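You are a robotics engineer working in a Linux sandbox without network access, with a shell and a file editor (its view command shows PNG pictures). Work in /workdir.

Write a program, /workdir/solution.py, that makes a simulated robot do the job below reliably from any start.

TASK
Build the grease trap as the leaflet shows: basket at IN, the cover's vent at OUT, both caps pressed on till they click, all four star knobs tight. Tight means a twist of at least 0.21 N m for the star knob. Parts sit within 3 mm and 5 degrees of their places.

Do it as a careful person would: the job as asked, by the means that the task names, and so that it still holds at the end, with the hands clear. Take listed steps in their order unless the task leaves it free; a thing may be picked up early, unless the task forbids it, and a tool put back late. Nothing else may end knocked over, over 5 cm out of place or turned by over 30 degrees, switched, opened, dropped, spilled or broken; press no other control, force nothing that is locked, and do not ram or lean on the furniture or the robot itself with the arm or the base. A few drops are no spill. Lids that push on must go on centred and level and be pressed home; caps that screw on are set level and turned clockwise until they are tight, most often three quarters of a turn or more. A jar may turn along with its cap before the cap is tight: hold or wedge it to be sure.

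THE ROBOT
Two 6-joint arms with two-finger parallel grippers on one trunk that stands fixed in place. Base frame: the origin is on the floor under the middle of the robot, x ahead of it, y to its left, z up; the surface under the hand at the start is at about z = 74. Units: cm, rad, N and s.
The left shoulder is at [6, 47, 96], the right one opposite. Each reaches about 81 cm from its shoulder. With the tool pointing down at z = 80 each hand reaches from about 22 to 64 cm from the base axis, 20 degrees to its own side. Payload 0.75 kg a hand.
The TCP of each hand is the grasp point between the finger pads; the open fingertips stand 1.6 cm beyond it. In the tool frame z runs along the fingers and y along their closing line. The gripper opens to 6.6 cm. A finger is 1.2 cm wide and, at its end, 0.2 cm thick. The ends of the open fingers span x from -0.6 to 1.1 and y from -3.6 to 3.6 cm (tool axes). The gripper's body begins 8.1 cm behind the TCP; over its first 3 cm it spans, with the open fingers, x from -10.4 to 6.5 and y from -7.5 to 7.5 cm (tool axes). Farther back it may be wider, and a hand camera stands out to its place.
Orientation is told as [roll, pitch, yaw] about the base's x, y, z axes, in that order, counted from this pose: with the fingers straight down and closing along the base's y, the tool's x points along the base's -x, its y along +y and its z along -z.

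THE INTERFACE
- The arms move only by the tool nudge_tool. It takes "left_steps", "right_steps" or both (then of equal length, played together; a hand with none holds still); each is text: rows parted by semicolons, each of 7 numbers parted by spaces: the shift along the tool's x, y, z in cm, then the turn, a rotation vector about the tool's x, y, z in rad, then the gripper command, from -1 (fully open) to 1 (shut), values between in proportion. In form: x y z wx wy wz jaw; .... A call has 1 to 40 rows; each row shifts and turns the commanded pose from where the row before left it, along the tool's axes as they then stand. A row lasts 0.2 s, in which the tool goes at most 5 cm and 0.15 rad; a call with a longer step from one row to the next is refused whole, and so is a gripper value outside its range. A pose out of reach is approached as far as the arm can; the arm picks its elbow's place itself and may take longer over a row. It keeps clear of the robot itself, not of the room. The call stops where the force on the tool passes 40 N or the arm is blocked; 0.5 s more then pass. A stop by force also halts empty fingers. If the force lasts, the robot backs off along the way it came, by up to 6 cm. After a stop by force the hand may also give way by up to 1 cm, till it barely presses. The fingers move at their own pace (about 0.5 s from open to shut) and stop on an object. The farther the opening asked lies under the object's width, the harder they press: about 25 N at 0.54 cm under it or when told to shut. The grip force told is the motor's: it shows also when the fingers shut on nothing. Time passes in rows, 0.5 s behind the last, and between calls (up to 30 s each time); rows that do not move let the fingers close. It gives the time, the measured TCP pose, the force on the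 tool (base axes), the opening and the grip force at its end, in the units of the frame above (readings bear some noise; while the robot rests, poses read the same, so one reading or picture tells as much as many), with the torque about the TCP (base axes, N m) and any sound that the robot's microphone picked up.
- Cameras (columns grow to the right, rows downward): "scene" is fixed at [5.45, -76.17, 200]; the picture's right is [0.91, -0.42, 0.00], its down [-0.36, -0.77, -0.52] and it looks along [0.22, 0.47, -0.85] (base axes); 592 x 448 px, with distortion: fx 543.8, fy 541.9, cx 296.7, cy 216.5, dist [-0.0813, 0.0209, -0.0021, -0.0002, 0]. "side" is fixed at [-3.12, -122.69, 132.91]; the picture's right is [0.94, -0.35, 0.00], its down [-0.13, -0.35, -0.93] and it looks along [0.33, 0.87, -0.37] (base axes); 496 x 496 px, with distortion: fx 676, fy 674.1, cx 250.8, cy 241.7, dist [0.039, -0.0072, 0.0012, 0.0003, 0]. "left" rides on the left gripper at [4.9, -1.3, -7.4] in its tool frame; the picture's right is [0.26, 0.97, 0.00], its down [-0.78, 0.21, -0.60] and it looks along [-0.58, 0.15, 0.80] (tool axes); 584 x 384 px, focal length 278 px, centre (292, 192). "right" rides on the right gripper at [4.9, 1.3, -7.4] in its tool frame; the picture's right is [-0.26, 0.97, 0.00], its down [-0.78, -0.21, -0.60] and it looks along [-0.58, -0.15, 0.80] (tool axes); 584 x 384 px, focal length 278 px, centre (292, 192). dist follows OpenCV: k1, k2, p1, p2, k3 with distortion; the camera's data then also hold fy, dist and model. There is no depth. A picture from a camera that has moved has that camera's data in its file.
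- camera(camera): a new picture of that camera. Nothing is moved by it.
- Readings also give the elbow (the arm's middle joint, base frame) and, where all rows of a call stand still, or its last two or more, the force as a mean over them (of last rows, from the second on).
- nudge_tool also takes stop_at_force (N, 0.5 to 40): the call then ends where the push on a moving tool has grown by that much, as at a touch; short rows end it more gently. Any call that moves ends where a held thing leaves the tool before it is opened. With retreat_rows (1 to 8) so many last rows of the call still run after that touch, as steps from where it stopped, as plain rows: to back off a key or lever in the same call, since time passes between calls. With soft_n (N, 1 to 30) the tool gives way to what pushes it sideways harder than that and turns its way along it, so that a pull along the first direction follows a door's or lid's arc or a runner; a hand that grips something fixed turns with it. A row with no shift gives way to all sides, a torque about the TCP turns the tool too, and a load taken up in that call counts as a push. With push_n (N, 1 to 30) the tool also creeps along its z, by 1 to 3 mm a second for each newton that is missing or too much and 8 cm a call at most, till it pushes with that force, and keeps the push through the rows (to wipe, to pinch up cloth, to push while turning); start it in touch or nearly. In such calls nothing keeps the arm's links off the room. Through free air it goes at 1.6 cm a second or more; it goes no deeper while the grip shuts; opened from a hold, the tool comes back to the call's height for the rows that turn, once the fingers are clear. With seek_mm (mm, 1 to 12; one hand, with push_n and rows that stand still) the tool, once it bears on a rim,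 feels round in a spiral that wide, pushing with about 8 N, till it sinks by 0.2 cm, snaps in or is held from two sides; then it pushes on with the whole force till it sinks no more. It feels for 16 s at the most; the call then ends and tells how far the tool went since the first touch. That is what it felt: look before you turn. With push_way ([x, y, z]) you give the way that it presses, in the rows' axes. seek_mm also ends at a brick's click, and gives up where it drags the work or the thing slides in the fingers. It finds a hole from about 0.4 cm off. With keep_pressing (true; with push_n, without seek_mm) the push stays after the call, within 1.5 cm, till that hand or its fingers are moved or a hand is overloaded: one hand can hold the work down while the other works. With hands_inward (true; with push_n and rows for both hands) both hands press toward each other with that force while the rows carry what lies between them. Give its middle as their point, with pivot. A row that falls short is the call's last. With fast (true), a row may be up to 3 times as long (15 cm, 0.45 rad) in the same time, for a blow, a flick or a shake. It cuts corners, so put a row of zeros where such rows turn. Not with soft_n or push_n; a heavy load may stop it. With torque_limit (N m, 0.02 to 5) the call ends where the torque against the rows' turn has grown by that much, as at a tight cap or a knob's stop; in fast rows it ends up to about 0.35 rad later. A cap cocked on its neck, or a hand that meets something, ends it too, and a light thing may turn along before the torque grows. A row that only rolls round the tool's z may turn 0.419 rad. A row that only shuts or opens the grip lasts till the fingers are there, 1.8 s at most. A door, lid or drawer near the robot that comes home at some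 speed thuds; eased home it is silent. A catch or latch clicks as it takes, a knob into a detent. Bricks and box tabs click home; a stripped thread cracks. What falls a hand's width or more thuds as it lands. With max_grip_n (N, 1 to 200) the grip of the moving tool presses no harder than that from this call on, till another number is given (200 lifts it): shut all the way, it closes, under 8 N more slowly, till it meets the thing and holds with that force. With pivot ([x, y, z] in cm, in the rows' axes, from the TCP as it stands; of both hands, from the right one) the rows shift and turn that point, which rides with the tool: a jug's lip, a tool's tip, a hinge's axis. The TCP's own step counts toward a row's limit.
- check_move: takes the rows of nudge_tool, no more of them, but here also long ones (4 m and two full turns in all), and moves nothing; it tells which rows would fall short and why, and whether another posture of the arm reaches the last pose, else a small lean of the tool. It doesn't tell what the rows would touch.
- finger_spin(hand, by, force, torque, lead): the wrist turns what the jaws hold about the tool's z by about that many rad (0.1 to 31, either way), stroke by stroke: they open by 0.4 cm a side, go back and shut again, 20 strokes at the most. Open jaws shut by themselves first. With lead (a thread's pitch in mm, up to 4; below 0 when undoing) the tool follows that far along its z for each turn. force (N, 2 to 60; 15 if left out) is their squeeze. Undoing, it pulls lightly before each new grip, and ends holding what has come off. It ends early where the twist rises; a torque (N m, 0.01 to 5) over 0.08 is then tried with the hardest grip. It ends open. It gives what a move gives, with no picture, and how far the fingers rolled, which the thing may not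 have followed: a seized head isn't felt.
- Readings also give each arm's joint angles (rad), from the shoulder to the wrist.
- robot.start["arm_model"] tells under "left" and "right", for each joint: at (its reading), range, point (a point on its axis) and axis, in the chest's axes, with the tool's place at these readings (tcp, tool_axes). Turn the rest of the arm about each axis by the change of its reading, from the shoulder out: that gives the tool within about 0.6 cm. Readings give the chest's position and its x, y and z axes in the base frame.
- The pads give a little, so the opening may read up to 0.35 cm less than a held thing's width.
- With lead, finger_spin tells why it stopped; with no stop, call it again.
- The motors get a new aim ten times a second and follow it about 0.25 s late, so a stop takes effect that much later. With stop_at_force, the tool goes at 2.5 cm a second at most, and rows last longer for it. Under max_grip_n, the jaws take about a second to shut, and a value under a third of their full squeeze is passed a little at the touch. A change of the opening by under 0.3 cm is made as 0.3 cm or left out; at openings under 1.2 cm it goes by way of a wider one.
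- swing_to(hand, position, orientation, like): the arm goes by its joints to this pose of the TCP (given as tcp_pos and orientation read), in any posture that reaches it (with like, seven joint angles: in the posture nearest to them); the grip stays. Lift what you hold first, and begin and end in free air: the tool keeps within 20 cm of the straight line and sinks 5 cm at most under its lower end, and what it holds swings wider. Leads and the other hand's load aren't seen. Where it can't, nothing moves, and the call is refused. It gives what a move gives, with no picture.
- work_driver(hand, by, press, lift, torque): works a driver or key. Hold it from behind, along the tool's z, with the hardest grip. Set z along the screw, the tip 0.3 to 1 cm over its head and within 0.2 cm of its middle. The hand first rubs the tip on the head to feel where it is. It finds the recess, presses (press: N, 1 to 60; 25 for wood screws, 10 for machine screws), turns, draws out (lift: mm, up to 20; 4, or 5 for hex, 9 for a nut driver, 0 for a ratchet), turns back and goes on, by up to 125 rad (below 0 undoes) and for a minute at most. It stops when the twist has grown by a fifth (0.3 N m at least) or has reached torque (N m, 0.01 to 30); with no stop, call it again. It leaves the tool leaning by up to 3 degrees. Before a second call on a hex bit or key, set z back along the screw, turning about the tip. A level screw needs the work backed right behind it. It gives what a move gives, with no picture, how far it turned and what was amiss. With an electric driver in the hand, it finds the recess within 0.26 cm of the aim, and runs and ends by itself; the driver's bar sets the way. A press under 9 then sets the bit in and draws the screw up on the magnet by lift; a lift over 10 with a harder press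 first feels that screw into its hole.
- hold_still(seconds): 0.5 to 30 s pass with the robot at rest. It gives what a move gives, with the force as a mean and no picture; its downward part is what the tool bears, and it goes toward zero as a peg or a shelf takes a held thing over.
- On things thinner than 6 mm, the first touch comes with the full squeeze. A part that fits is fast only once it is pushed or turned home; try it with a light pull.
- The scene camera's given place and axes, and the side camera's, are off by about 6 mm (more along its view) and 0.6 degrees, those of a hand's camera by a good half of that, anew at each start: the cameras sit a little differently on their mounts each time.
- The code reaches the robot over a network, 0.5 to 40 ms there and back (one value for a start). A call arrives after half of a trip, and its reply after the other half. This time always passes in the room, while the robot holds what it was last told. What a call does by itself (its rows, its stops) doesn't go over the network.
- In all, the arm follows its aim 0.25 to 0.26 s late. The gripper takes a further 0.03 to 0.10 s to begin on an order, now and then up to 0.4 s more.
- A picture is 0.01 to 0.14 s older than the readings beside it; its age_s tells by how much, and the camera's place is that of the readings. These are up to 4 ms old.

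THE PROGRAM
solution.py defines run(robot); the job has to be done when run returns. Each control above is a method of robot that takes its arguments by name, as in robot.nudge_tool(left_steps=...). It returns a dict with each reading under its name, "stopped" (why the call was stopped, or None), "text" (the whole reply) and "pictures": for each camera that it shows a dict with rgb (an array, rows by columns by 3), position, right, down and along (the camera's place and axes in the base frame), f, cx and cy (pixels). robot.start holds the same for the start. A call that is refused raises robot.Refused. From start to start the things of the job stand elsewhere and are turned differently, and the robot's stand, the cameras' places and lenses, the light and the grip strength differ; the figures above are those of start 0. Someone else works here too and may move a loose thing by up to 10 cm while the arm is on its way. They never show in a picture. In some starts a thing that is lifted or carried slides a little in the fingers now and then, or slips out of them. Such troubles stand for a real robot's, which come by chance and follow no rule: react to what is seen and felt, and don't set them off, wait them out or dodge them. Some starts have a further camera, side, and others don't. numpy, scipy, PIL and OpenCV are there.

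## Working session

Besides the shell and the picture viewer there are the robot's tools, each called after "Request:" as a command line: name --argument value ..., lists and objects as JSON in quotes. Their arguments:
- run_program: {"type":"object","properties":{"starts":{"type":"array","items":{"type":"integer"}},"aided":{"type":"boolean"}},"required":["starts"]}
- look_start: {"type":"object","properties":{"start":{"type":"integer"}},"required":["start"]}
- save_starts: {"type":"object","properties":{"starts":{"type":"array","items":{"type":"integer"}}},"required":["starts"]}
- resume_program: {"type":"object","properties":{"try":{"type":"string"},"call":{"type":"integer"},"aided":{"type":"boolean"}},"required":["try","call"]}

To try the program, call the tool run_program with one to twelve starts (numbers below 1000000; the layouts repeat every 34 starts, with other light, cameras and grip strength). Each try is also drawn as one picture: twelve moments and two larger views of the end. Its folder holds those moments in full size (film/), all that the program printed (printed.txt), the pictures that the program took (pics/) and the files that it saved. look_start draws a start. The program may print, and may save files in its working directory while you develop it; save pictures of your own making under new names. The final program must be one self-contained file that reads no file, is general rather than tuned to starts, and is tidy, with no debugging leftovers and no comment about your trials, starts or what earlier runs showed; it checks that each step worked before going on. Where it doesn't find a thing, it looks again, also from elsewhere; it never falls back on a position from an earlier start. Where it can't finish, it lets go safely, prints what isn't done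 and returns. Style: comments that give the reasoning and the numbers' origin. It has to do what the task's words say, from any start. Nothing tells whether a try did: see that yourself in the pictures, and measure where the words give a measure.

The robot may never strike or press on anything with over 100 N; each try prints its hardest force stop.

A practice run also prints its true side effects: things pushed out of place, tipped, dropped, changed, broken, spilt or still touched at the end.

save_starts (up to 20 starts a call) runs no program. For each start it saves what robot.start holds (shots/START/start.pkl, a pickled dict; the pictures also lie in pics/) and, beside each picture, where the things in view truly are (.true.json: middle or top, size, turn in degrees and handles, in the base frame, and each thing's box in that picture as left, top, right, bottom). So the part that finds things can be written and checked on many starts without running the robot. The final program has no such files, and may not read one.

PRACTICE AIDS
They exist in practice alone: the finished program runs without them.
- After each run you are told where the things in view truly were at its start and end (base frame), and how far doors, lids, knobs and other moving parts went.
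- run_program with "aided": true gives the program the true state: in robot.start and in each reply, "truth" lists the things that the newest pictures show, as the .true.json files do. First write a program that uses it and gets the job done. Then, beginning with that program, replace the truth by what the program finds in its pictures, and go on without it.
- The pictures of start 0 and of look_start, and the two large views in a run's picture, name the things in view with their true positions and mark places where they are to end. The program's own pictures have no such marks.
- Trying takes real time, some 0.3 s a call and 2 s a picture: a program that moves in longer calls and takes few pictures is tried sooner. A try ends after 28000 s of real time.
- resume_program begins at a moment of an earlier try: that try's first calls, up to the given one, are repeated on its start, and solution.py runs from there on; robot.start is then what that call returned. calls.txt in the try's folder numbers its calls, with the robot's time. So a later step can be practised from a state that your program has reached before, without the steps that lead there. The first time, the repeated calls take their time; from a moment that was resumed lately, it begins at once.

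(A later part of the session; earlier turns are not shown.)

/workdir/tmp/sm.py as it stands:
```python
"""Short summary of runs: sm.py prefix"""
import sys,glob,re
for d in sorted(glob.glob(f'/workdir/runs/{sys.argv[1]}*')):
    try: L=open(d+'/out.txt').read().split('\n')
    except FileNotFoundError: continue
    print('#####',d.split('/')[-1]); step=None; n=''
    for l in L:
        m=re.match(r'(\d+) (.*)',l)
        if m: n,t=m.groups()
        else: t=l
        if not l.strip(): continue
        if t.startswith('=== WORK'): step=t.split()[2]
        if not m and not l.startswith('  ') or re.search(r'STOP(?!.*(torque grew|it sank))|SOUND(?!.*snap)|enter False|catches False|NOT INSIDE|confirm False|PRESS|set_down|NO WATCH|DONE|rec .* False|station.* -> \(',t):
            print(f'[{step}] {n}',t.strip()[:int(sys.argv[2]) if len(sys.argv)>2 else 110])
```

```bash
cd /workdir && python tmp/sm.py 043 150 | cut -c1-170; grep -a -A7 "TEST" runs/043_start166/out.txt | grep -a "turn\|lifted" | cut -c1-170; awk '/WORK 7/{on=1} on' runs/043_start164/out.txt | grep -av "CK \|rec tank\|ease\|take right tank\|take left tank" | cut -c1-150 | awk '/take left rodding/{on=1} on' | head -48
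```

```text
##### 043_start164
[0] 56 station (46.4,-9.2,82) -> (34.5,-3.5,90)
[6] 310 NOT INSIDE
[6] 310 outlet tee: the right arm does not reach that far
[6] 319 outlet tee: as it is held, the outlet tee does not reach its place
[6] 322 set_down (40.29 -52.65 75.54 y-41.5 t60.6)
[6] 363 NOT INSIDE
[6] 363 outlet tee: the right arm does not reach that far
[6] 372 outlet tee: as it is held, the outlet tee does not reach its place
[6] 375 set_down (40.30 -52.66 75.54 y-41.5 t60.5)
[6] 413 NOT INSIDE
[6] 427 NOT INSIDE
[6] 440 NOT INSIDE
[6] 440 outlet tee: the right arm does not reach that far
[6] 449 outlet tee: as it is held, the outlet tee does not reach its place
[6] 452 set_down (40.31 -52.78 75.53 y-41.4 t60.5)
[7] 503 station (34.7,-4.8,92) -> (34.5,-3.5,-90)
[7] 553 set_down (34.67 32.00 76.63 y180.0 t90.0)
##### 043_start166
[0] 56 station (52.3,-2.5,-27) -> (48.0,-2.0,-50)
[1] 134 star knob: TEST
[1] 169 star knob: TEST
[1] 174 set_down (41.20 37.19 74.63 y34.4 t0.0)
135   turn_back (35.32 -0.09 90.28 y-24.1 t172.2)
136   turned (35.23 -0.13 90.35 y33.2 t172.0) [-5.8  9.  -2.3]
138   lifted [ 1.7 -3.7 -2.7] (35.24 -0.15 91.59 y33.4 t172.0) [(' tank', [49.3, -1.9, 81.2]), ('cover', [49.3, -1.8, 89.0])]
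170   turn_back (35.30 -0.03 90.31 y-22.4 t171.2)
171   turned (35.29 -0.08 90.64 y34.7 t170.9) [-5.5 10.  -1.3]
173   lifted [ 0.   0.5 -3.3] (35.23 -0.03 92.10 y35.1 t170.9) [(' tank', [49.2, -1.8, 81.2]), ('cover', [49.3, -1.7, 89.0])]
545  take left rodding cap 4
552   took 3.48 lean 6 E[ 0.59  0.01 -0.12] Y91 T93
553  set_down (34.67 32.00 76.63 y180.0 t90.0)
555   held 0.50 n51 hold [-1.51  0.08  0.74] 100 3.48
564  rec rodding cap True (34.71 32.17 76.55 y-179.5 t92.1) E[ 0.7   0.02 -0.09] Y1 T93
564  take left rodding cap 35
571   took 3.51 lean 47 E[ 0.68 -0.01 -0.12] Y1 T93
572  insert left lean 45
573   held 0.51 n54 hold [1.07 0.09 2.33] -46 3.51
577   held 0.59 n55 hold [1.03 0.09 2.44] -45 3.51
578   sight (0.47 0.48 3.47 y0.5 t1.5) -> (0.32 0.48 3.51 y-2.0 t0.9) E[ 0.53 -0.18 -0.01] Y169 T1 | tank (34.41 -3.58 74.22 y-89.3 t0.1) E[ 0.41 -0.0
580   held 0.59 n54 hold [1.04 0.07 2.42] -45 3.51
581   sight (-0.07 -0.11 1.19 y-0.5 t0.1) -> (-0.15 -0.07 1.22 y-0.5 t0.2) E[ 0.57 -0.14  0.01] Y170 T1 | tank (34.39 -3.62 74.20 y-89.3 t0.2) E[ 0.4 
585   before (0.08 0.03 1.40 y90.3 t0.3)
586   preclick [ 0.6 -0.2  1.4] (34.62 -12.37 86.76 y90.2 t134.3)
588    SOUND heard: snap snap
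589   click True [-0.1  2.7 -4.1] (34.62 -12.42 86.75 y89.2 t134.9)
589   enter True height 0.01 (0.15 0.14 0.01 y89.9 t1.0) [-0.1  2.7 -4.1]
594   confirm True 0.78 n129 (9.60 0.04 10.07 y90.0 t0.2) E[0.34 0.02 0.02] Y170 T0 | tank (34.45 -3.65 74.21 y-89.5 t0.3) E[ 0.46 -0.11  0.11] Y-89 T
```

```bash
cd /workdir && awk '{n=$1+0; if(n>0) c=n; if(c>=284&&c<=312 || c>=400&&c<=430|| c>=478&&c<=497) print}' runs/043_start164/out.txt | grep -av "CK \|ease\|held 0\.[5-9]" | sed 's/| tank.*\] Y[-0-9]* T[0-9]*//' | cut -c1-150; grep -a "take right outlet\|station" runs/041_start164/out.txt | head -9 | tail -3; grep -a -B1 -A3 "take right outlet" runs/041_start164/out.txt | grep -a "insert right"
```

```text
286  rec outlet tee True (40.43 -52.78 75.61 y-41.3 t60.9) E[ 0.44 -0.18 -0.11] Y-41 T60
286  station (35.0,-3.4,91) -> None
286  take right outlet tee 183
291   took 3.07 lean 38 E[ 0.3  -0.04 -0.18] Y-41 T60
292  insert right lean 23
298   sight (-0.26 0.17 11.51 y0.4 t2.8) -> (-0.08 -0.01 11.52 y0.2 t3.0) E[ 0.58 -0.04 -0.04] Y92 T3  [ 7.6 12.5  1.7]
301   sight (-0.32 -0.19 7.57 y-0.2 t0.3) -> (-0.22 -0.23 7.55 y-0.2 t0.3) E[ 0.47 -0.09  0.02] Y92 T0  [1.2 1.8 1.7]
305   before (-0.13 0.03 6.99 y0.1 t0.2)
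307   prepush [-3.2 -4.   4.2]
308    STOP nudge_tool stopped in row 10 (right hand): it sank and bears again, or is held from two sides; the commanded pose is now the measured one
308   push 6 {'seek_mm': 6} False the right tool went since the first touch: [0.19, -0.05, -0.81] | stopped in row 10 (right hand): it sank and bears 
308   enter True height 4.86 (-0.03 -0.50 4.87 y0.1 t0.6) [-1.  -1.8  0.8]
310   sight (-0.03 -0.50 4.87 y0.1 t0.6) -> (0.18 -0.39 5.84 y0.2 t15.7) E[ 0.52 -0.03 -0.02] Y92 T16  [-1.  -1.8  0.8]
310   NOT INSIDE
outlet tee: the right arm does not reach that far
311  RECOVER False
403   sight (-0.51 0.50 11.70 y0.7 t2.7) -> (-0.35 0.25 11.73 y0.5 t2.9) E[ 0.53 -0.02  0.03] Y92 T3  [-5.5 -7.5 -0.6]
406   sight (-0.09 -0.54 7.62 y-0.5 t0.6) -> (0.01 -0.59 7.60 y-0.5 t0.5) E[ 0.55 -0.04 -0.04] Y91 T0  [1.2 2.2 2.6]
409   before (0.04 -0.03 7.07 y0.3 t0.2)
411   enter True height 4.99 (0.45 0.51 5.00 y0.7 t0.3) [0.4 2.2 2.4]
413   sight (0.45 0.51 5.00 y0.7 t0.3) -> (0.79 0.41 5.06 y1.0 t1.5) E[ 0.5  -0.05  0.02] Y92 T1  [0.4 2.2 2.4]
413   NOT INSIDE
417   sight (-0.03 -0.14 7.06 y0.2 t0.2) -> (0.14 -0.26 7.05 y-0.0 t0.1) E[ 0.51 -0.03  0.02] Y92 T0  [ 5.1  8.1 -1.1]
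421   before (0.06 -0.09 7.17 y-0.1 t0.1)
422   prepush [3.2 3.4 5.7]
423    STOP nudge_tool stopped in row 10 (right hand): it sank and bears again, or is held from two sides; the commanded pose is now the measured one
423   push 6 {'seek_mm': 6} False the right tool went since the first touch: [0.18, -0.1, -0.56] | stopped in row 10 (right hand): it sank and bears a
424   prepush [-1.5 -3.9  5. ]
425   push 6 {'seek_mm': 6} False the right tool went since the first touch: [-0.49, 0.79, -0.12]
425   enter True height 5.27 (0.77 0.16 5.27 y-3.5 t0.3) [ -4.8 -11.5   8.5]
427   sight (0.77 0.16 5.27 y-3.5 t0.3) -> (1.93 -0.20 6.21 y-4.3 t13.5) E[0.84 0.01 0.01] Y96 T13  [ -4.8 -11.5   8.5]
427   NOT INSIDE
480   sight (-0.22 0.34 12.49 y0.8 t2.1) -> (-0.11 0.10 12.53 y0.5 t2.5) E[ 0.5  -0.07  0.05] Y94 T3  [4.8 8.1 1.4]
483   sight (-0.42 -0.48 6.75 y-0.8 t0.1) -> (-0.33 -0.50 6.72 y-1.0 t0.1) E[ 0.5  -0.03  0.01] Y92 T0  [ 0.8 -0.2  2. ]
487   before (-0.11 -0.15 7.03 y-0.2 t0.2)
489   prepush [-3.8 -4.2  5.8]
490   push 6 {'seek_mm': 6} False the right tool went since the first touch: [-0.12, -0.6, -0.05]
490   enter True height 0.03 (-0.45 0.04 0.07 y1.2 t2.2) [ 3.5 12.4  8.1]
492   sight (-0.45 0.04 0.07 y1.2 t2.2) -> (-0.07 0.09 0.01 y0.6 t0.2) E[ 0.46 -0.1  -0.01] Y94 T0  [ 3.5 12.4  8.1]
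289  station (34.4,-3.6,90) -> None
289  take right outlet tee 183
325  station (34.3,-3.6,91) -> (34.5,-3.5,-90)
296  insert right lean 22
```

```bash
cd /workdir && ls && wc -l dev/m*_*.py && ls runs | tail -20
```

```text
dev
pics
runs
shots
solution.py
start0
tmp
    99 dev/m1_geom.py
   123 dev/m2_shape.py
   117 dev/m3_parts.py
   210 dev/m4_vision.py
   301 dev/m5_arm.py
    94 dev/m6_calib.py
   188 dev/m7_find.py
   302 dev/m8_world.py
   239 dev/m9_plan.py
   152 dev/ma_station.py
   122 dev/mb_handle.py
   348 dev/mc_insert.py
   139 dev/md_knob.py
   121 dev/me_main.py
  2555 total
039_start121
039_start122
039_start123
039_start124
039_start125
039_start126
039_start127
040_start155
040_start162
040_start163
040_start164
040_start165
040_start166
040_start167
040_start168
040_start169
041_start164
041_start167
043_start164
043_start166
```

```bash
cd /workdir && cat dev/me_main.py dev/mc_insert.py
```

```text
from md_knob import *
# ======================================================================================
# The job.
# ======================================================================================
TRIES = 7


class Builder(Inserter):
    def __init__(self, robot):
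        super().__init__(robot)
        self.done = 0                           # how many of the steps are done
        self.part = self.source = None          # the part of the step in hand, and where it was taken from

    def check(self, thing, step):
        """See how a part stands; one that is about its seat is measured against the tank."""
        def is_built_in():
            if thing.seat is not None and self.nearest_seat(thing, step)[1] < 1.5:
                self.confirm(thing, step, self.close_views(thing))
            return thing.built_in

        if not is_built_in():
            self.locate(thing)
            is_built_in()

    def work(self, step):
        """Go on with a step from wherever it stands."""
        self.part = thing = self.part or self.choose(step)
        for lap in range(6):
            arm = next((arm for arm in self.arms if arm.held), None)
            if not arm and not thing.built_in:
                self.check(thing, step)
            if thing.built_in:
                if step.name == "star knob":
                    self.drag(self.station_for(thing, step, lambda: stroke_range(self, thing)))
                    Screwing(self, thing).finish()
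                elif step.name.endswith("cap") and not thing.clicked:
                    self.press(thing)
                return self.absorb(thing)
            if arm:
                margins = [arm.margin(np.array([T, shift(step.clear * Z) @ T]) @ way @ inv(arm.hold)).min()
                           for T in self.tank.pose @ step.seats for way in step.turns]
                self.insert(arm, step, step.seats[np.argmax(np.reshape(margins, (len(step.seats), -1)).min(1))])
                continue
            if lap == 0:                        # else the part has been set down to suit the tank as it stands
                self.drag(self.station_for(thing, step, lambda: self.plan(thing, step)))
            arm, grasp, pose, final = self.plan(thing, step)
            self.take(arm, thing, grasp)
            self.source = thing.pose
            self.lift(arm)
            if final:
                self.insert(arm, step, min(step.seats, key=lambda seat: norm(self.tank.pose @ seat - pose)))
            else:
                self.set_down(arm, pose)
        raise Setback(f"the {thing.name} keeps being set down")

    def recover(self, put_back):
        """After a setback: get the hands free of the things, and see where the tank now is."""
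        for arm in self.arms:
            thing = arm.held
            if thing is self.tank or thing and not arm.still_holds():
                self.release(arm)
                if thing is not self.tank:
                    self.set_pose(thing, self.fallen(thing))
            elif thing:
                self.fit_held(arm, self.picture(arm))
                if self.nearest_seat(thing, STEPS[self.done])[1] < 0:
                    self.release(arm)
                    thing.clicked = arm.clicked
                    continue
                if thing.name == "star knob":
                    self.turn_back(arm)
                self.lift(arm)
                place = self.place_near(arm, self.source)
                self.go(arm, shift(4 * Z) @ place @ inv(arm.hold))
                if put_back:
                    self.set_down(arm, place)
            elif self.room(arm, [arm.q])[0] < 1.0:
                self.release(arm)
        self.locate(self.tank)

    def fallen(self, thing):
        """Where a thing comes to rest if it falls straight down."""
        poses = np.array([shift(-cm * Z) @ thing.pose for cm in np.arange(0, 50, 0.2)])
        gaps = self.gaps(placed(thing.kind.balls, poses), self.others(thing)).min(1)
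        return poses[max(np.argmax(gaps < min(gaps[0], 0) - 0.25) - 2, 0)]

    def build(self):
        for step in STEPS[self.done:]:
            for attempt in range(TRIES):
                try:
                    if attempt:
                        self.recover(put_back=attempt % 2 == 0)
                    self.work(step)
                    break
                except Setback as setback:
                    print(f"{step.name}: {setback}")
            else:
                raise Setback(f"{TRIES} tries were in vain")
            self.done, self.part, self.source = self.done + 1, None, None

    def withdraw(self):
        """Put back what is still in a hand, and take both hands clear."""
        for arm in self.arms:
            try:
                if arm.held:
                    self.recover(put_back=True)
                self.go(arm, PARKED)
            except Setback as setback:
                print(f"the {arm.name} arm stays where it is: {setback}")


def run(robot):
    builder = Builder(robot)
    try:
        builder.look_round()
        builder.rate_stations()
        builder.build()
        print("The grease trap is built.")
    except Setback as setback:
        print(f"Given up: {setback}. Not done: {', '.join(step.name for step in STEPS[builder.done:])}.")
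    builder.withdraw()
from mb_handle import *
# ======================================================================================
# Building in. The free hand's camera watches the part and the tank together, so that what the arms' readings
# are still off by drops out.
# ======================================================================================
# A pinched part can slide along the pads and swivel between them, but hardly move across them (tool axes).
SLIDE = np.diag(np.array([0.25, 0.12, 0.25, 0.8 * DEG, 3 * DEG, 0.8 * DEG]) ** 2)
# Larger slips are sought from these starting points, the smallest first.
SLIPS = [shift(0.6 * x, 0, 0.6 * z) @ turn(k * 8 * DEG * Y)
         for x, z, k in sorted(product(range(-4, 5), repeat=3), key=lambda slip: norm(np.multiply(slip, (1.4, 1, 1.2))))[:130]]
FIT_ERROR = spread(0.04, 0.04, 0.1, 0.1)        # no fit is better than the shapes are
SUNK = 0.78                                     # a knob stands 0.95 cm high on the stud's end, 0.6 on its thread


def carried(point, T):
    """How a small step about a point moves the pose T."""
    J = np.eye(6)
    J[:3, 3:] = np.cross(np.eye(3), T[:3, 3] - point).T
    return J


def way_in(step, side):
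    """A part's poses, told from its seat, from just over the mouth to just inside it."""
    over = shift((step.mouth + 0.5) * Z)
    if step.name in FITTINGS:                   # first the groove meets the wall, 0.6 cm deeper the web meets the notch
        return [over, shift((step.mouth - 0.8) * Z), shift((step.mouth - 1.8) * Z)]
    if "plate" not in step.name:
        return [over, shift(max(step.mouth - 1.3, -0.3) * Z)]
    # A plate has 1.5 mm of play a side. So one corner goes in first, 2 mm off its wall, and is then pressed
    # against that wall while the other corner comes down.
    tilted = turn(-side * 5 * DEG * X, about=(0, side * 7.55, 0))
    return [shift(0, -side * 0.2, step.mouth + 0.5) @ tilted, shift(0, -side * 0.2, step.mouth - 0.65) @ tilted,
            shift(0, side * 0.25, step.mouth - 0.75) @ tilted, shift(0, side * 0.25, step.mouth - 0.9),
            shift(0, side * 0.1, step.mouth - 1.8)]


class Placing:
    """The last few cm of a held part's way to its seat. `watched` tells whether the other hand looks on."""

    def __init__(self, world, arm, step, seat):
        self.world, self.arm, self.step, self.seat, self.watched = world, arm, step, seat, False

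    def tool(self, offset):
        """The tool's pose that holds the part so far off its seat."""
        return self.world.tank.pose @ self.seat @ offset @ inv(self.arm.hold)

    @property
    def offset(self):
        return inv(self.world.tank.pose @ self.seat) @ self.arm.tool @ self.arm.hold

    @property
    def height(self):
        middle = self.arm.held.shape.middle
        return apply(self.offset, middle)[2] - middle[2]

    def views(self):
        return [self.world.picture(arm) for arm in (self.world.arms if self.watched else [self.arm])]

    def sight(self):
        self.world.sight(self.arm, self.watched)

    def slide_in(self):
        arm, step, tool = self.arm, self.step, self.tool
        self.sight()
        over, *way = max((way_in(step, side) for side in BOTH), key=lambda way: arm.margin(tool(way[0])))
        for _ in range(4):
            above = max(min(step.clear, self.height) - step.mouth - 0.5, 0)
            arm.move(tool(shift(above * Z) @ over), tool(over), pace=1.2)
            self.sight()
            arm.settle(tool(over), point=arm.hold[:3, 3])
            arm.clicked = False
            if self.enter(way) and self.is_inside():
                break
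            arm.move_toward(shift((step.mouth + 0.8 - self.height) * Z) @ arm.tool, pace=1.0, bound=True)
        else:
            raise Setback(f"the {step.name} does not go in")
        if step.mouth > 1.2:                    # a cap is as far down as it goes
            if self.height > 1.0:
                arm.move(tool(shift(0.6 * Z)), pace=1.2, stop_at_force=25)
            if self.height < 1.5:
                arm.move(tool(shift(-0.4 * Z)), pace=0.6, bound=True)
            if self.height > 0.3:
                arm.push(10)
            if self.height > 0.5:
                raise Setback(f"the {step.name} sticks {self.height:.1f} cm over its seat")

    def enter(self, way):
        """Go on into the mouth. True if the hand has got as low as it then should."""
        arm, step = self.arm, self.step
        if step.name in (*FITTINGS, "cover"):
            for offset in way:
                arm.move(self.tool(offset), pace=0.6, bound=True)
                if self.height > offset[2, 3] + 0.5:
                    arm.push(6, seek_mm=6)
                if self.height > offset[2, 3] + 0.6:
                    return False
            return True
        arm.move(*(self.tool(offset) for offset in way), pace=0.6, bound=True)
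        if step.name.endswith("cap"):
            if not arm.clicked and self.height > step.mouth - 0.2:
                arm.push(8, seek_mm=4)
            if self.height < step.mouth:
                arm.press_till_click()
            return arm.clicked or self.height < step.mouth - 0.35
        return self.height < step.mouth - 0.7

    def is_inside(self):
        """A part that has caught on the rim slides or swivels in the fingers, and the hand does not feel that."""
        step = self.step
        if step.mouth < 5:
            return True
        self.sight()
        corners = self.arm.held.shape.corners
        feet = corners[np.abs(corners[:, 2]) < 0.01]
        moves = apply(self.offset, feet) - feet
        return (np.abs(moves[:, :2]).max() < (0.7 if step.name == "basket" else 0.4)
                and moves[:, 2].max() < step.mouth - (1.1 if step.name in FITTINGS else 0.6))

    def find_stud(self):
        """The cover, by which the tank is now seen, has 1 mm of play on the studs."""
        world, views = self.world, self.views()
        world.register(views)
        found = fit(SHAPES["stud"], world.tank.pose @ self.seat, spread(0.08, 0.03, 0.2, 0.2), views, world.others())
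        if found and found.share > SEEN:
            self.seat = flat(*(inv(world.tank.pose) @ found.pose)[:2, 3], self.seat[2, 3], yaw_of(self.seat))

    def start_thread(self):
        """Get a knob onto its stud and start the thread.

        Within 1.2 mm of the stud's middle the knob sinks by 3.5 mm. The arm is not that exact, and the robot's
        own search drags the tank along. So the knob is dabbed on, each time where the bore is most likely to be
        by now, and the cameras tell where it has landed."""
        arm, mouth = self.arm, self.step.mouth
        self.find_stud()
        self.sight()
        arm.move(self.tool(shift((mouth + 1.2) * Z)), pace=1.2)
        self.sight()
        spots = np.mgrid[-0.4:0.41:0.04, -0.4:0.41:0.04].reshape(2, -1).T
        chances = np.exp(-0.5 * (spots ** 2).sum(1) / 0.09 ** 2)
        drift = np.zeros(2)
        for k in range(20):
            aim = spots[np.argmax(chances)]
            up, over, down = (arm.joints(self.tool(shift(*(aim - drift), mouth + z))) for z in (1.2, 0.4, -0.45))
            # Every joint comes from the same side each time, so that its friction errs alike and can be allowed for.
            way = np.where(down > over, 1, -1)
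            arm.follow([over - way * np.maximum(np.abs(over - up), 0.007)], pace=0.9, bound=k > 0)
            arm.follow([over, down], pace=0.5)
            self.sight()
            *landed, height = self.offset[:3, 3]
            if height > mouth + 0.5:
                raise Setback("something lies on the stud")
            if (height < SUNK or norm(landed) < 0.1) and self.catches(drift):
                return
            drift += (0.6 if k else 0.9) * np.clip(landed - aim, -0.3, 0.3)
            chances *= 1 - 0.8 * np.exp(-0.5 * ((spots - landed) ** 2).sum(1) / 0.09 ** 2)
        raise Setback("the knob does not go on its stud")

    def catches(self, drift):
        """Turn the knob back and forth under a light push. If it only sinks during that, do it once more."""
        arm, turned = self.arm, self.step.turns[-1]
        for _ in range(2):
            *landed, height = self.offset[:3, 3]
            pressed = shift(*(landed - drift), height - 0.4)
            arm.move(self.tool(pressed @ turn(0.15 * Z)), self.tool(pressed @ turned), pace=0.7, bound=True)
            self.sight()
            if self.offset[2, 3] > SUNK or norm(self.offset[:2, 3]) > 0.3 or tilt_of(self.offset) > 6 * DEG:
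                break
            if height < SUNK:
                return True
        self.world.turn_back(arm)
        arm.move(shift((self.step.mouth + 1.0 - self.height) * Z) @ arm.tool, pace=0.9, bound=True)
        self.sight()
        return False


class Inserter(Handler):
    def fit_held(self, arm, view):
        """Measure how the part sits in the fingers. None if the picture does not show that."""
        thing, tool, others, best = arm.held, arm.tool, self.others(arm.held), None
        slide = in_axes(SLIDE + np.diag([0, 0, 0, (0.4 * arm.hold[1, 2]) ** 2, 0, 0]), tool)
        holds, up = [arm.hold], arm.hold[:3, 2]
        if thing.shape.radius < 3:              # a small part may settle any way round, and a knob may spin
            slide += in_axes(spread(0, 0, 4, 8), tool @ arm.hold)
            holds += [arm.hold @ turn(s * 20 * DEG * Z) for s in BOTH if thing.name == "star knob"]
        elif abs(up[1]) > 0.15:                 # a bar that is pinched corner to corner may roll till it lies flat
            holds += [turn(share * np.arcsin(up[1]) * unit(np.cross(Y, up))) @ arm.hold for share in (1, 0.5)]
        for k, (slip, hold) in enumerate(product(SLIPS[:len(SLIPS) // len(holds)], holds)):
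            T = tool @ slip @ hold
            J = carried(tool[:3, 3], T)
            found = fit(thing.shape, T, J @ slide @ J.T, [view], others, starts=24 if k else 48, keep=1 if k else 3)
            if found and (best is None or found.score > best.score + (0.1 * abs(best.score) if k else 0)):
                best = found
            if best and best.share > 0.6:
                break
        if best and best.share > SEEN:
            thing.pose, arm.hold = best.pose, inv(tool) @ best.pose
            return best

    def register(self, views):
        """Find the tank in these pictures, then correct each camera's pose by how it shows the tank."""
        shape, others, last = self.tank.shape, self.others(self.tank), level(self.tank.pose, STAND)
        found = fit(shape, last, spread(0.4, 0.1, 0.3, 1.2), views, others)
        if found and found.share < 0.45:        # it may have been nudged
            wider = fit(shape, last, spread(1.0, 0.1, 0.3, 3), views, others)
            found = wider if wider and wider.share > found.share + 0.08 else found
        shares = [found.share if found else 0]
        for view in views if found and len(views) > 1 else ():
            own = fit(shape, found.pose, spread(0.15, 0.15, 0.2, 0.2), [view], others, starts=16)
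            if own and own.share > SEEN:
                view.pose = found.pose @ inv(own.pose) @ view.pose
                shares.append(own.share)
        if max(shares) < TANK_SEEN:
            raise Setback("the tank is no longer where it was")
        self.set_tank(found.pose)

    def sight(self, arm, watched):
        """Measure the held part against the tank."""
        thing, tank, partner = arm.held, self.tank, self.other(arm)
        # The cover hides the tank, which the watching hand has seen before.
        own = self.picture(partner if watched and thing.name == "cover" else arm)
        held = self.fit_held(arm, own)
        if not held:
            raise Setback(f"the {thing.name} is not seen in the fingers")
        if thing.name == "cover":
            return
        # Unknown are steps of the part, of the tank, and of all that the other camera sees. Each fit narrows
        # them down, and so keeps the next one from settling on the wrong edges.
        poses = {thing: held.pose, tank: level(tank.pose, STAND)}
        steps = np.zeros(18)
        cov = block_diag(held.cov + FIT_ERROR, spread(0.4, 0.1, 0.3, 1.2), spread(0.2, 0.2, 0.3, 0.3))
        one, none = np.eye(6), np.zeros((6, 6))
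        sightings, seen = [(own, tank, np.c_[none, one, none])], []
        if watched:
            aside = self.picture(partner)
            sightings = [(aside, tank, np.c_[none, one, carried(held.pose[:3, 3], poses[tank])]), *sightings,
                         (aside, thing, np.c_[one, none, one])]
        for view, target, J in sightings:
            expected = moved(poses[target], J @ steps)
            found = fit(target.shape, expected, J @ cov @ J.T + FIT_ERROR, [view], self.others(target))
            if found and found.share > (TANK_SEEN if target is tank else SEEN):
                sure = loosened(found.info, FIT_ERROR)
                cov = np.linalg.inv(np.linalg.inv(cov) + J.T @ sure @ J)
                steps = steps + cov @ J.T @ sure @ step_to(expected, found.pose)
                seen.append(target)
        if tank not in seen:
            raise Setback("the tank is no longer where it was")
        arm.hold = inv(arm.tool) @ moved(held.pose, steps[:6])
        self.set_tank(moved(poses[tank], steps[6:12]))

    def watch(self, arm, step, seat, tools):
        """Bring the other hand's camera to where it sees the mouth from aside, clear of these poses of the arm."""
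        spot = apply(self.tank.pose @ seat, (step.mouth + 0.4) * Z)
        own = unit((spot - (tools[0] @ arm.mount)[:3, 3]) * [1, 1, 0])
        balls = arm.balls(arm.joints(tools)).reshape(-1, 4)

        def cost(ways, _):
            lean = np.arccos(-ways[:, 2])
            return 1.5 * np.abs(lean - 0.85) + 0.5 * np.abs(unit(ways * [1, 1, 0]) @ own)

        for extra in (0, 6, 12):
            try:
                return self.look(self.other(arm), spot, min(18 + SHAPES[step.name].radius, 30) + extra, cost,
                                 keep_off=balls)
            except Setback:
                pass

    def turn_back(self, arm):
        """Undo the held knob by more than it has been turned: had its thread caught, it would lift the tank."""
        arm.move_toward(turn(1.0 * Z, about=(arm.tool @ arm.hold)[:3, 3]) @ arm.tool, pace=0.7, bound=True)

    def set_down(self, arm, pose):
        """Put the held thing down at a pose in which it rests."""
        thing = arm.held
        self.go(arm, shift(3 * Z) @ pose @ inv(arm.hold))
        self.fit_held(arm, self.picture(arm))
        tool = pose @ inv(arm.hold)
        arm.move(shift(2.6 * Z) @ tool, shift(1.2 * Z) @ tool, pace=0.9)
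        if arm.tool[2, 3] > tool[2, 3] + 1.75:  # it has missed its slot in the rack
            arm.push(6, seek_mm=6)
        arm.move(shift(-0.3 * Z) @ tool, pace=0.9, bound=True)
        self.release(arm)
        self.set_pose(thing, pose)

    def insert(self, arm, step, seat):
        """Build the held part in and let go of it."""
        thing, partner = arm.held, self.other(arm)
        job = Placing(self, arm, step, seat)
        if not self.fit_held(arm, self.picture(arm)):
            raise Setback(f"the {thing.name} is not seen in the fingers")
        tools = np.array([job.tool(shift(step.clear * Z)), job.tool(np.eye(4))])
        if arm.margin(tools).min() < -0.08:
            raise Setback(f"as it is held, the {thing.name} does not reach its place")
        view = self.watch(arm, step, seat, tools)
        if view:
            self.register([view])
        posture = partner.q
        self.go(arm, job.tool(shift((step.clear + 0.8) * Z)))       # it may have slipped lower on the way
        job.watched = view and (np.abs(partner.q - posture).max() < 0.05 or self.watch(arm, step, seat, tools))
        job.start_thread() if step.name == "star knob" else job.slide_in()
        self.release(arm)
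        thing.clicked = arm.clicked
        self.confirm(thing, step, job.views())

    def nearest_seat(self, thing, step):
        """The seat nearest to a part as it was last seen, and by how many cm it misses being in it."""
        seen, middle = inv(self.tank.pose) @ thing.pose, thing.shape.middle
        seat = min(step.seats, key=lambda seat: norm(seat - seen))
        off = apply(seen, middle) - apply(seat, middle)
        # A cap has yet to be pressed and a knob to be turned down. Nothing can stand lower than its seat.
        high = SUNK if step.name == "star knob" else step.mouth + 0.1 if step.name.endswith("cap") else 0.4
        miss = max(norm(off[:2]) - (0.7 if step.name == "cover" else 0.4), off[2] - high, 5 * (tilt_of(seen) - 8 * DEG))
        return flat(*seat[:2, 3], seen[2, 3], yaw_of(seen)) if step.name == "star knob" else seat, miss

    def confirm(self, thing, step, views):
        """Note whether these pictures show a part in its place, now that it has been let go."""
        if step.name != "cover":
            self.register(views)
        # The guides leave a part next to no play, but for a knob's turn; the cover has hidden the tank for a while.
        cov = {"star knob": spread(0.12, 0.3, 2, 8), "cover": spread(0.3, 0.3, 1, 1)}.get(step.name, spread(0.12, 0.3, 0.5, 1))
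        found = fit(thing.shape, self.tank.pose @ self.nearest_seat(thing, step)[0], cov, views, self.others(thing))
        if found and found.share > SEEN:
            self.set_pose(thing, found.pose)
            seat, miss = self.nearest_seat(thing, step)
            if miss < 0:
                thing.seat, thing.built_in = seat, True
                self.set_tank(found.pose @ inv(seat) if step.name == "cover" else self.tank.pose)

    def press(self, cap):
        """Press a cap home with the shut fingertips."""
        spot = apply(cap.pose, cap.shape.corners[:, 2].max() * Z)
        tools = shift(spot) @ GAZES @ shift(-0.5, 0, -1.6)         # the middle of the fingers' ends
        free = self.gaps(placed(hand_balls(0.0), shift(0.3 * Z) @ tools), self.others(cap)).min(1) > 0.2
        costs = [np.where(free & (arm.margin(shift(3 * Z) @ tools) > 0.05) & (arm.margin(tools) > 0.05),
                          tools[:, 2, 2] + 0.01 * np.abs(arm.joints(tools)[:, 5]), np.inf) for arm in self.arms]
        k, best = np.unravel_index(np.argmin(costs), np.shape(costs))
        if costs[k][best] == np.inf:
            raise Setback(f"neither hand reaches the {cap.name}")
        arm, tool = self.arms[k], tools[best]
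        self.make_way(arm, spot)
        arm.grip(0.0)
        self.go(arm, shift(3 * Z) @ tool)
        arm.clicked = False
        arm.move(shift(1.0 * Z) @ tool, tool, pace=0.8)
        arm.press_till_click()
        cap.clicked = arm.clicked
        arm.move(shift(3 * Z) @ tool, pace=1.2)
        if not cap.clicked:
            raise Setback(f"the {cap.name} does not click")
```

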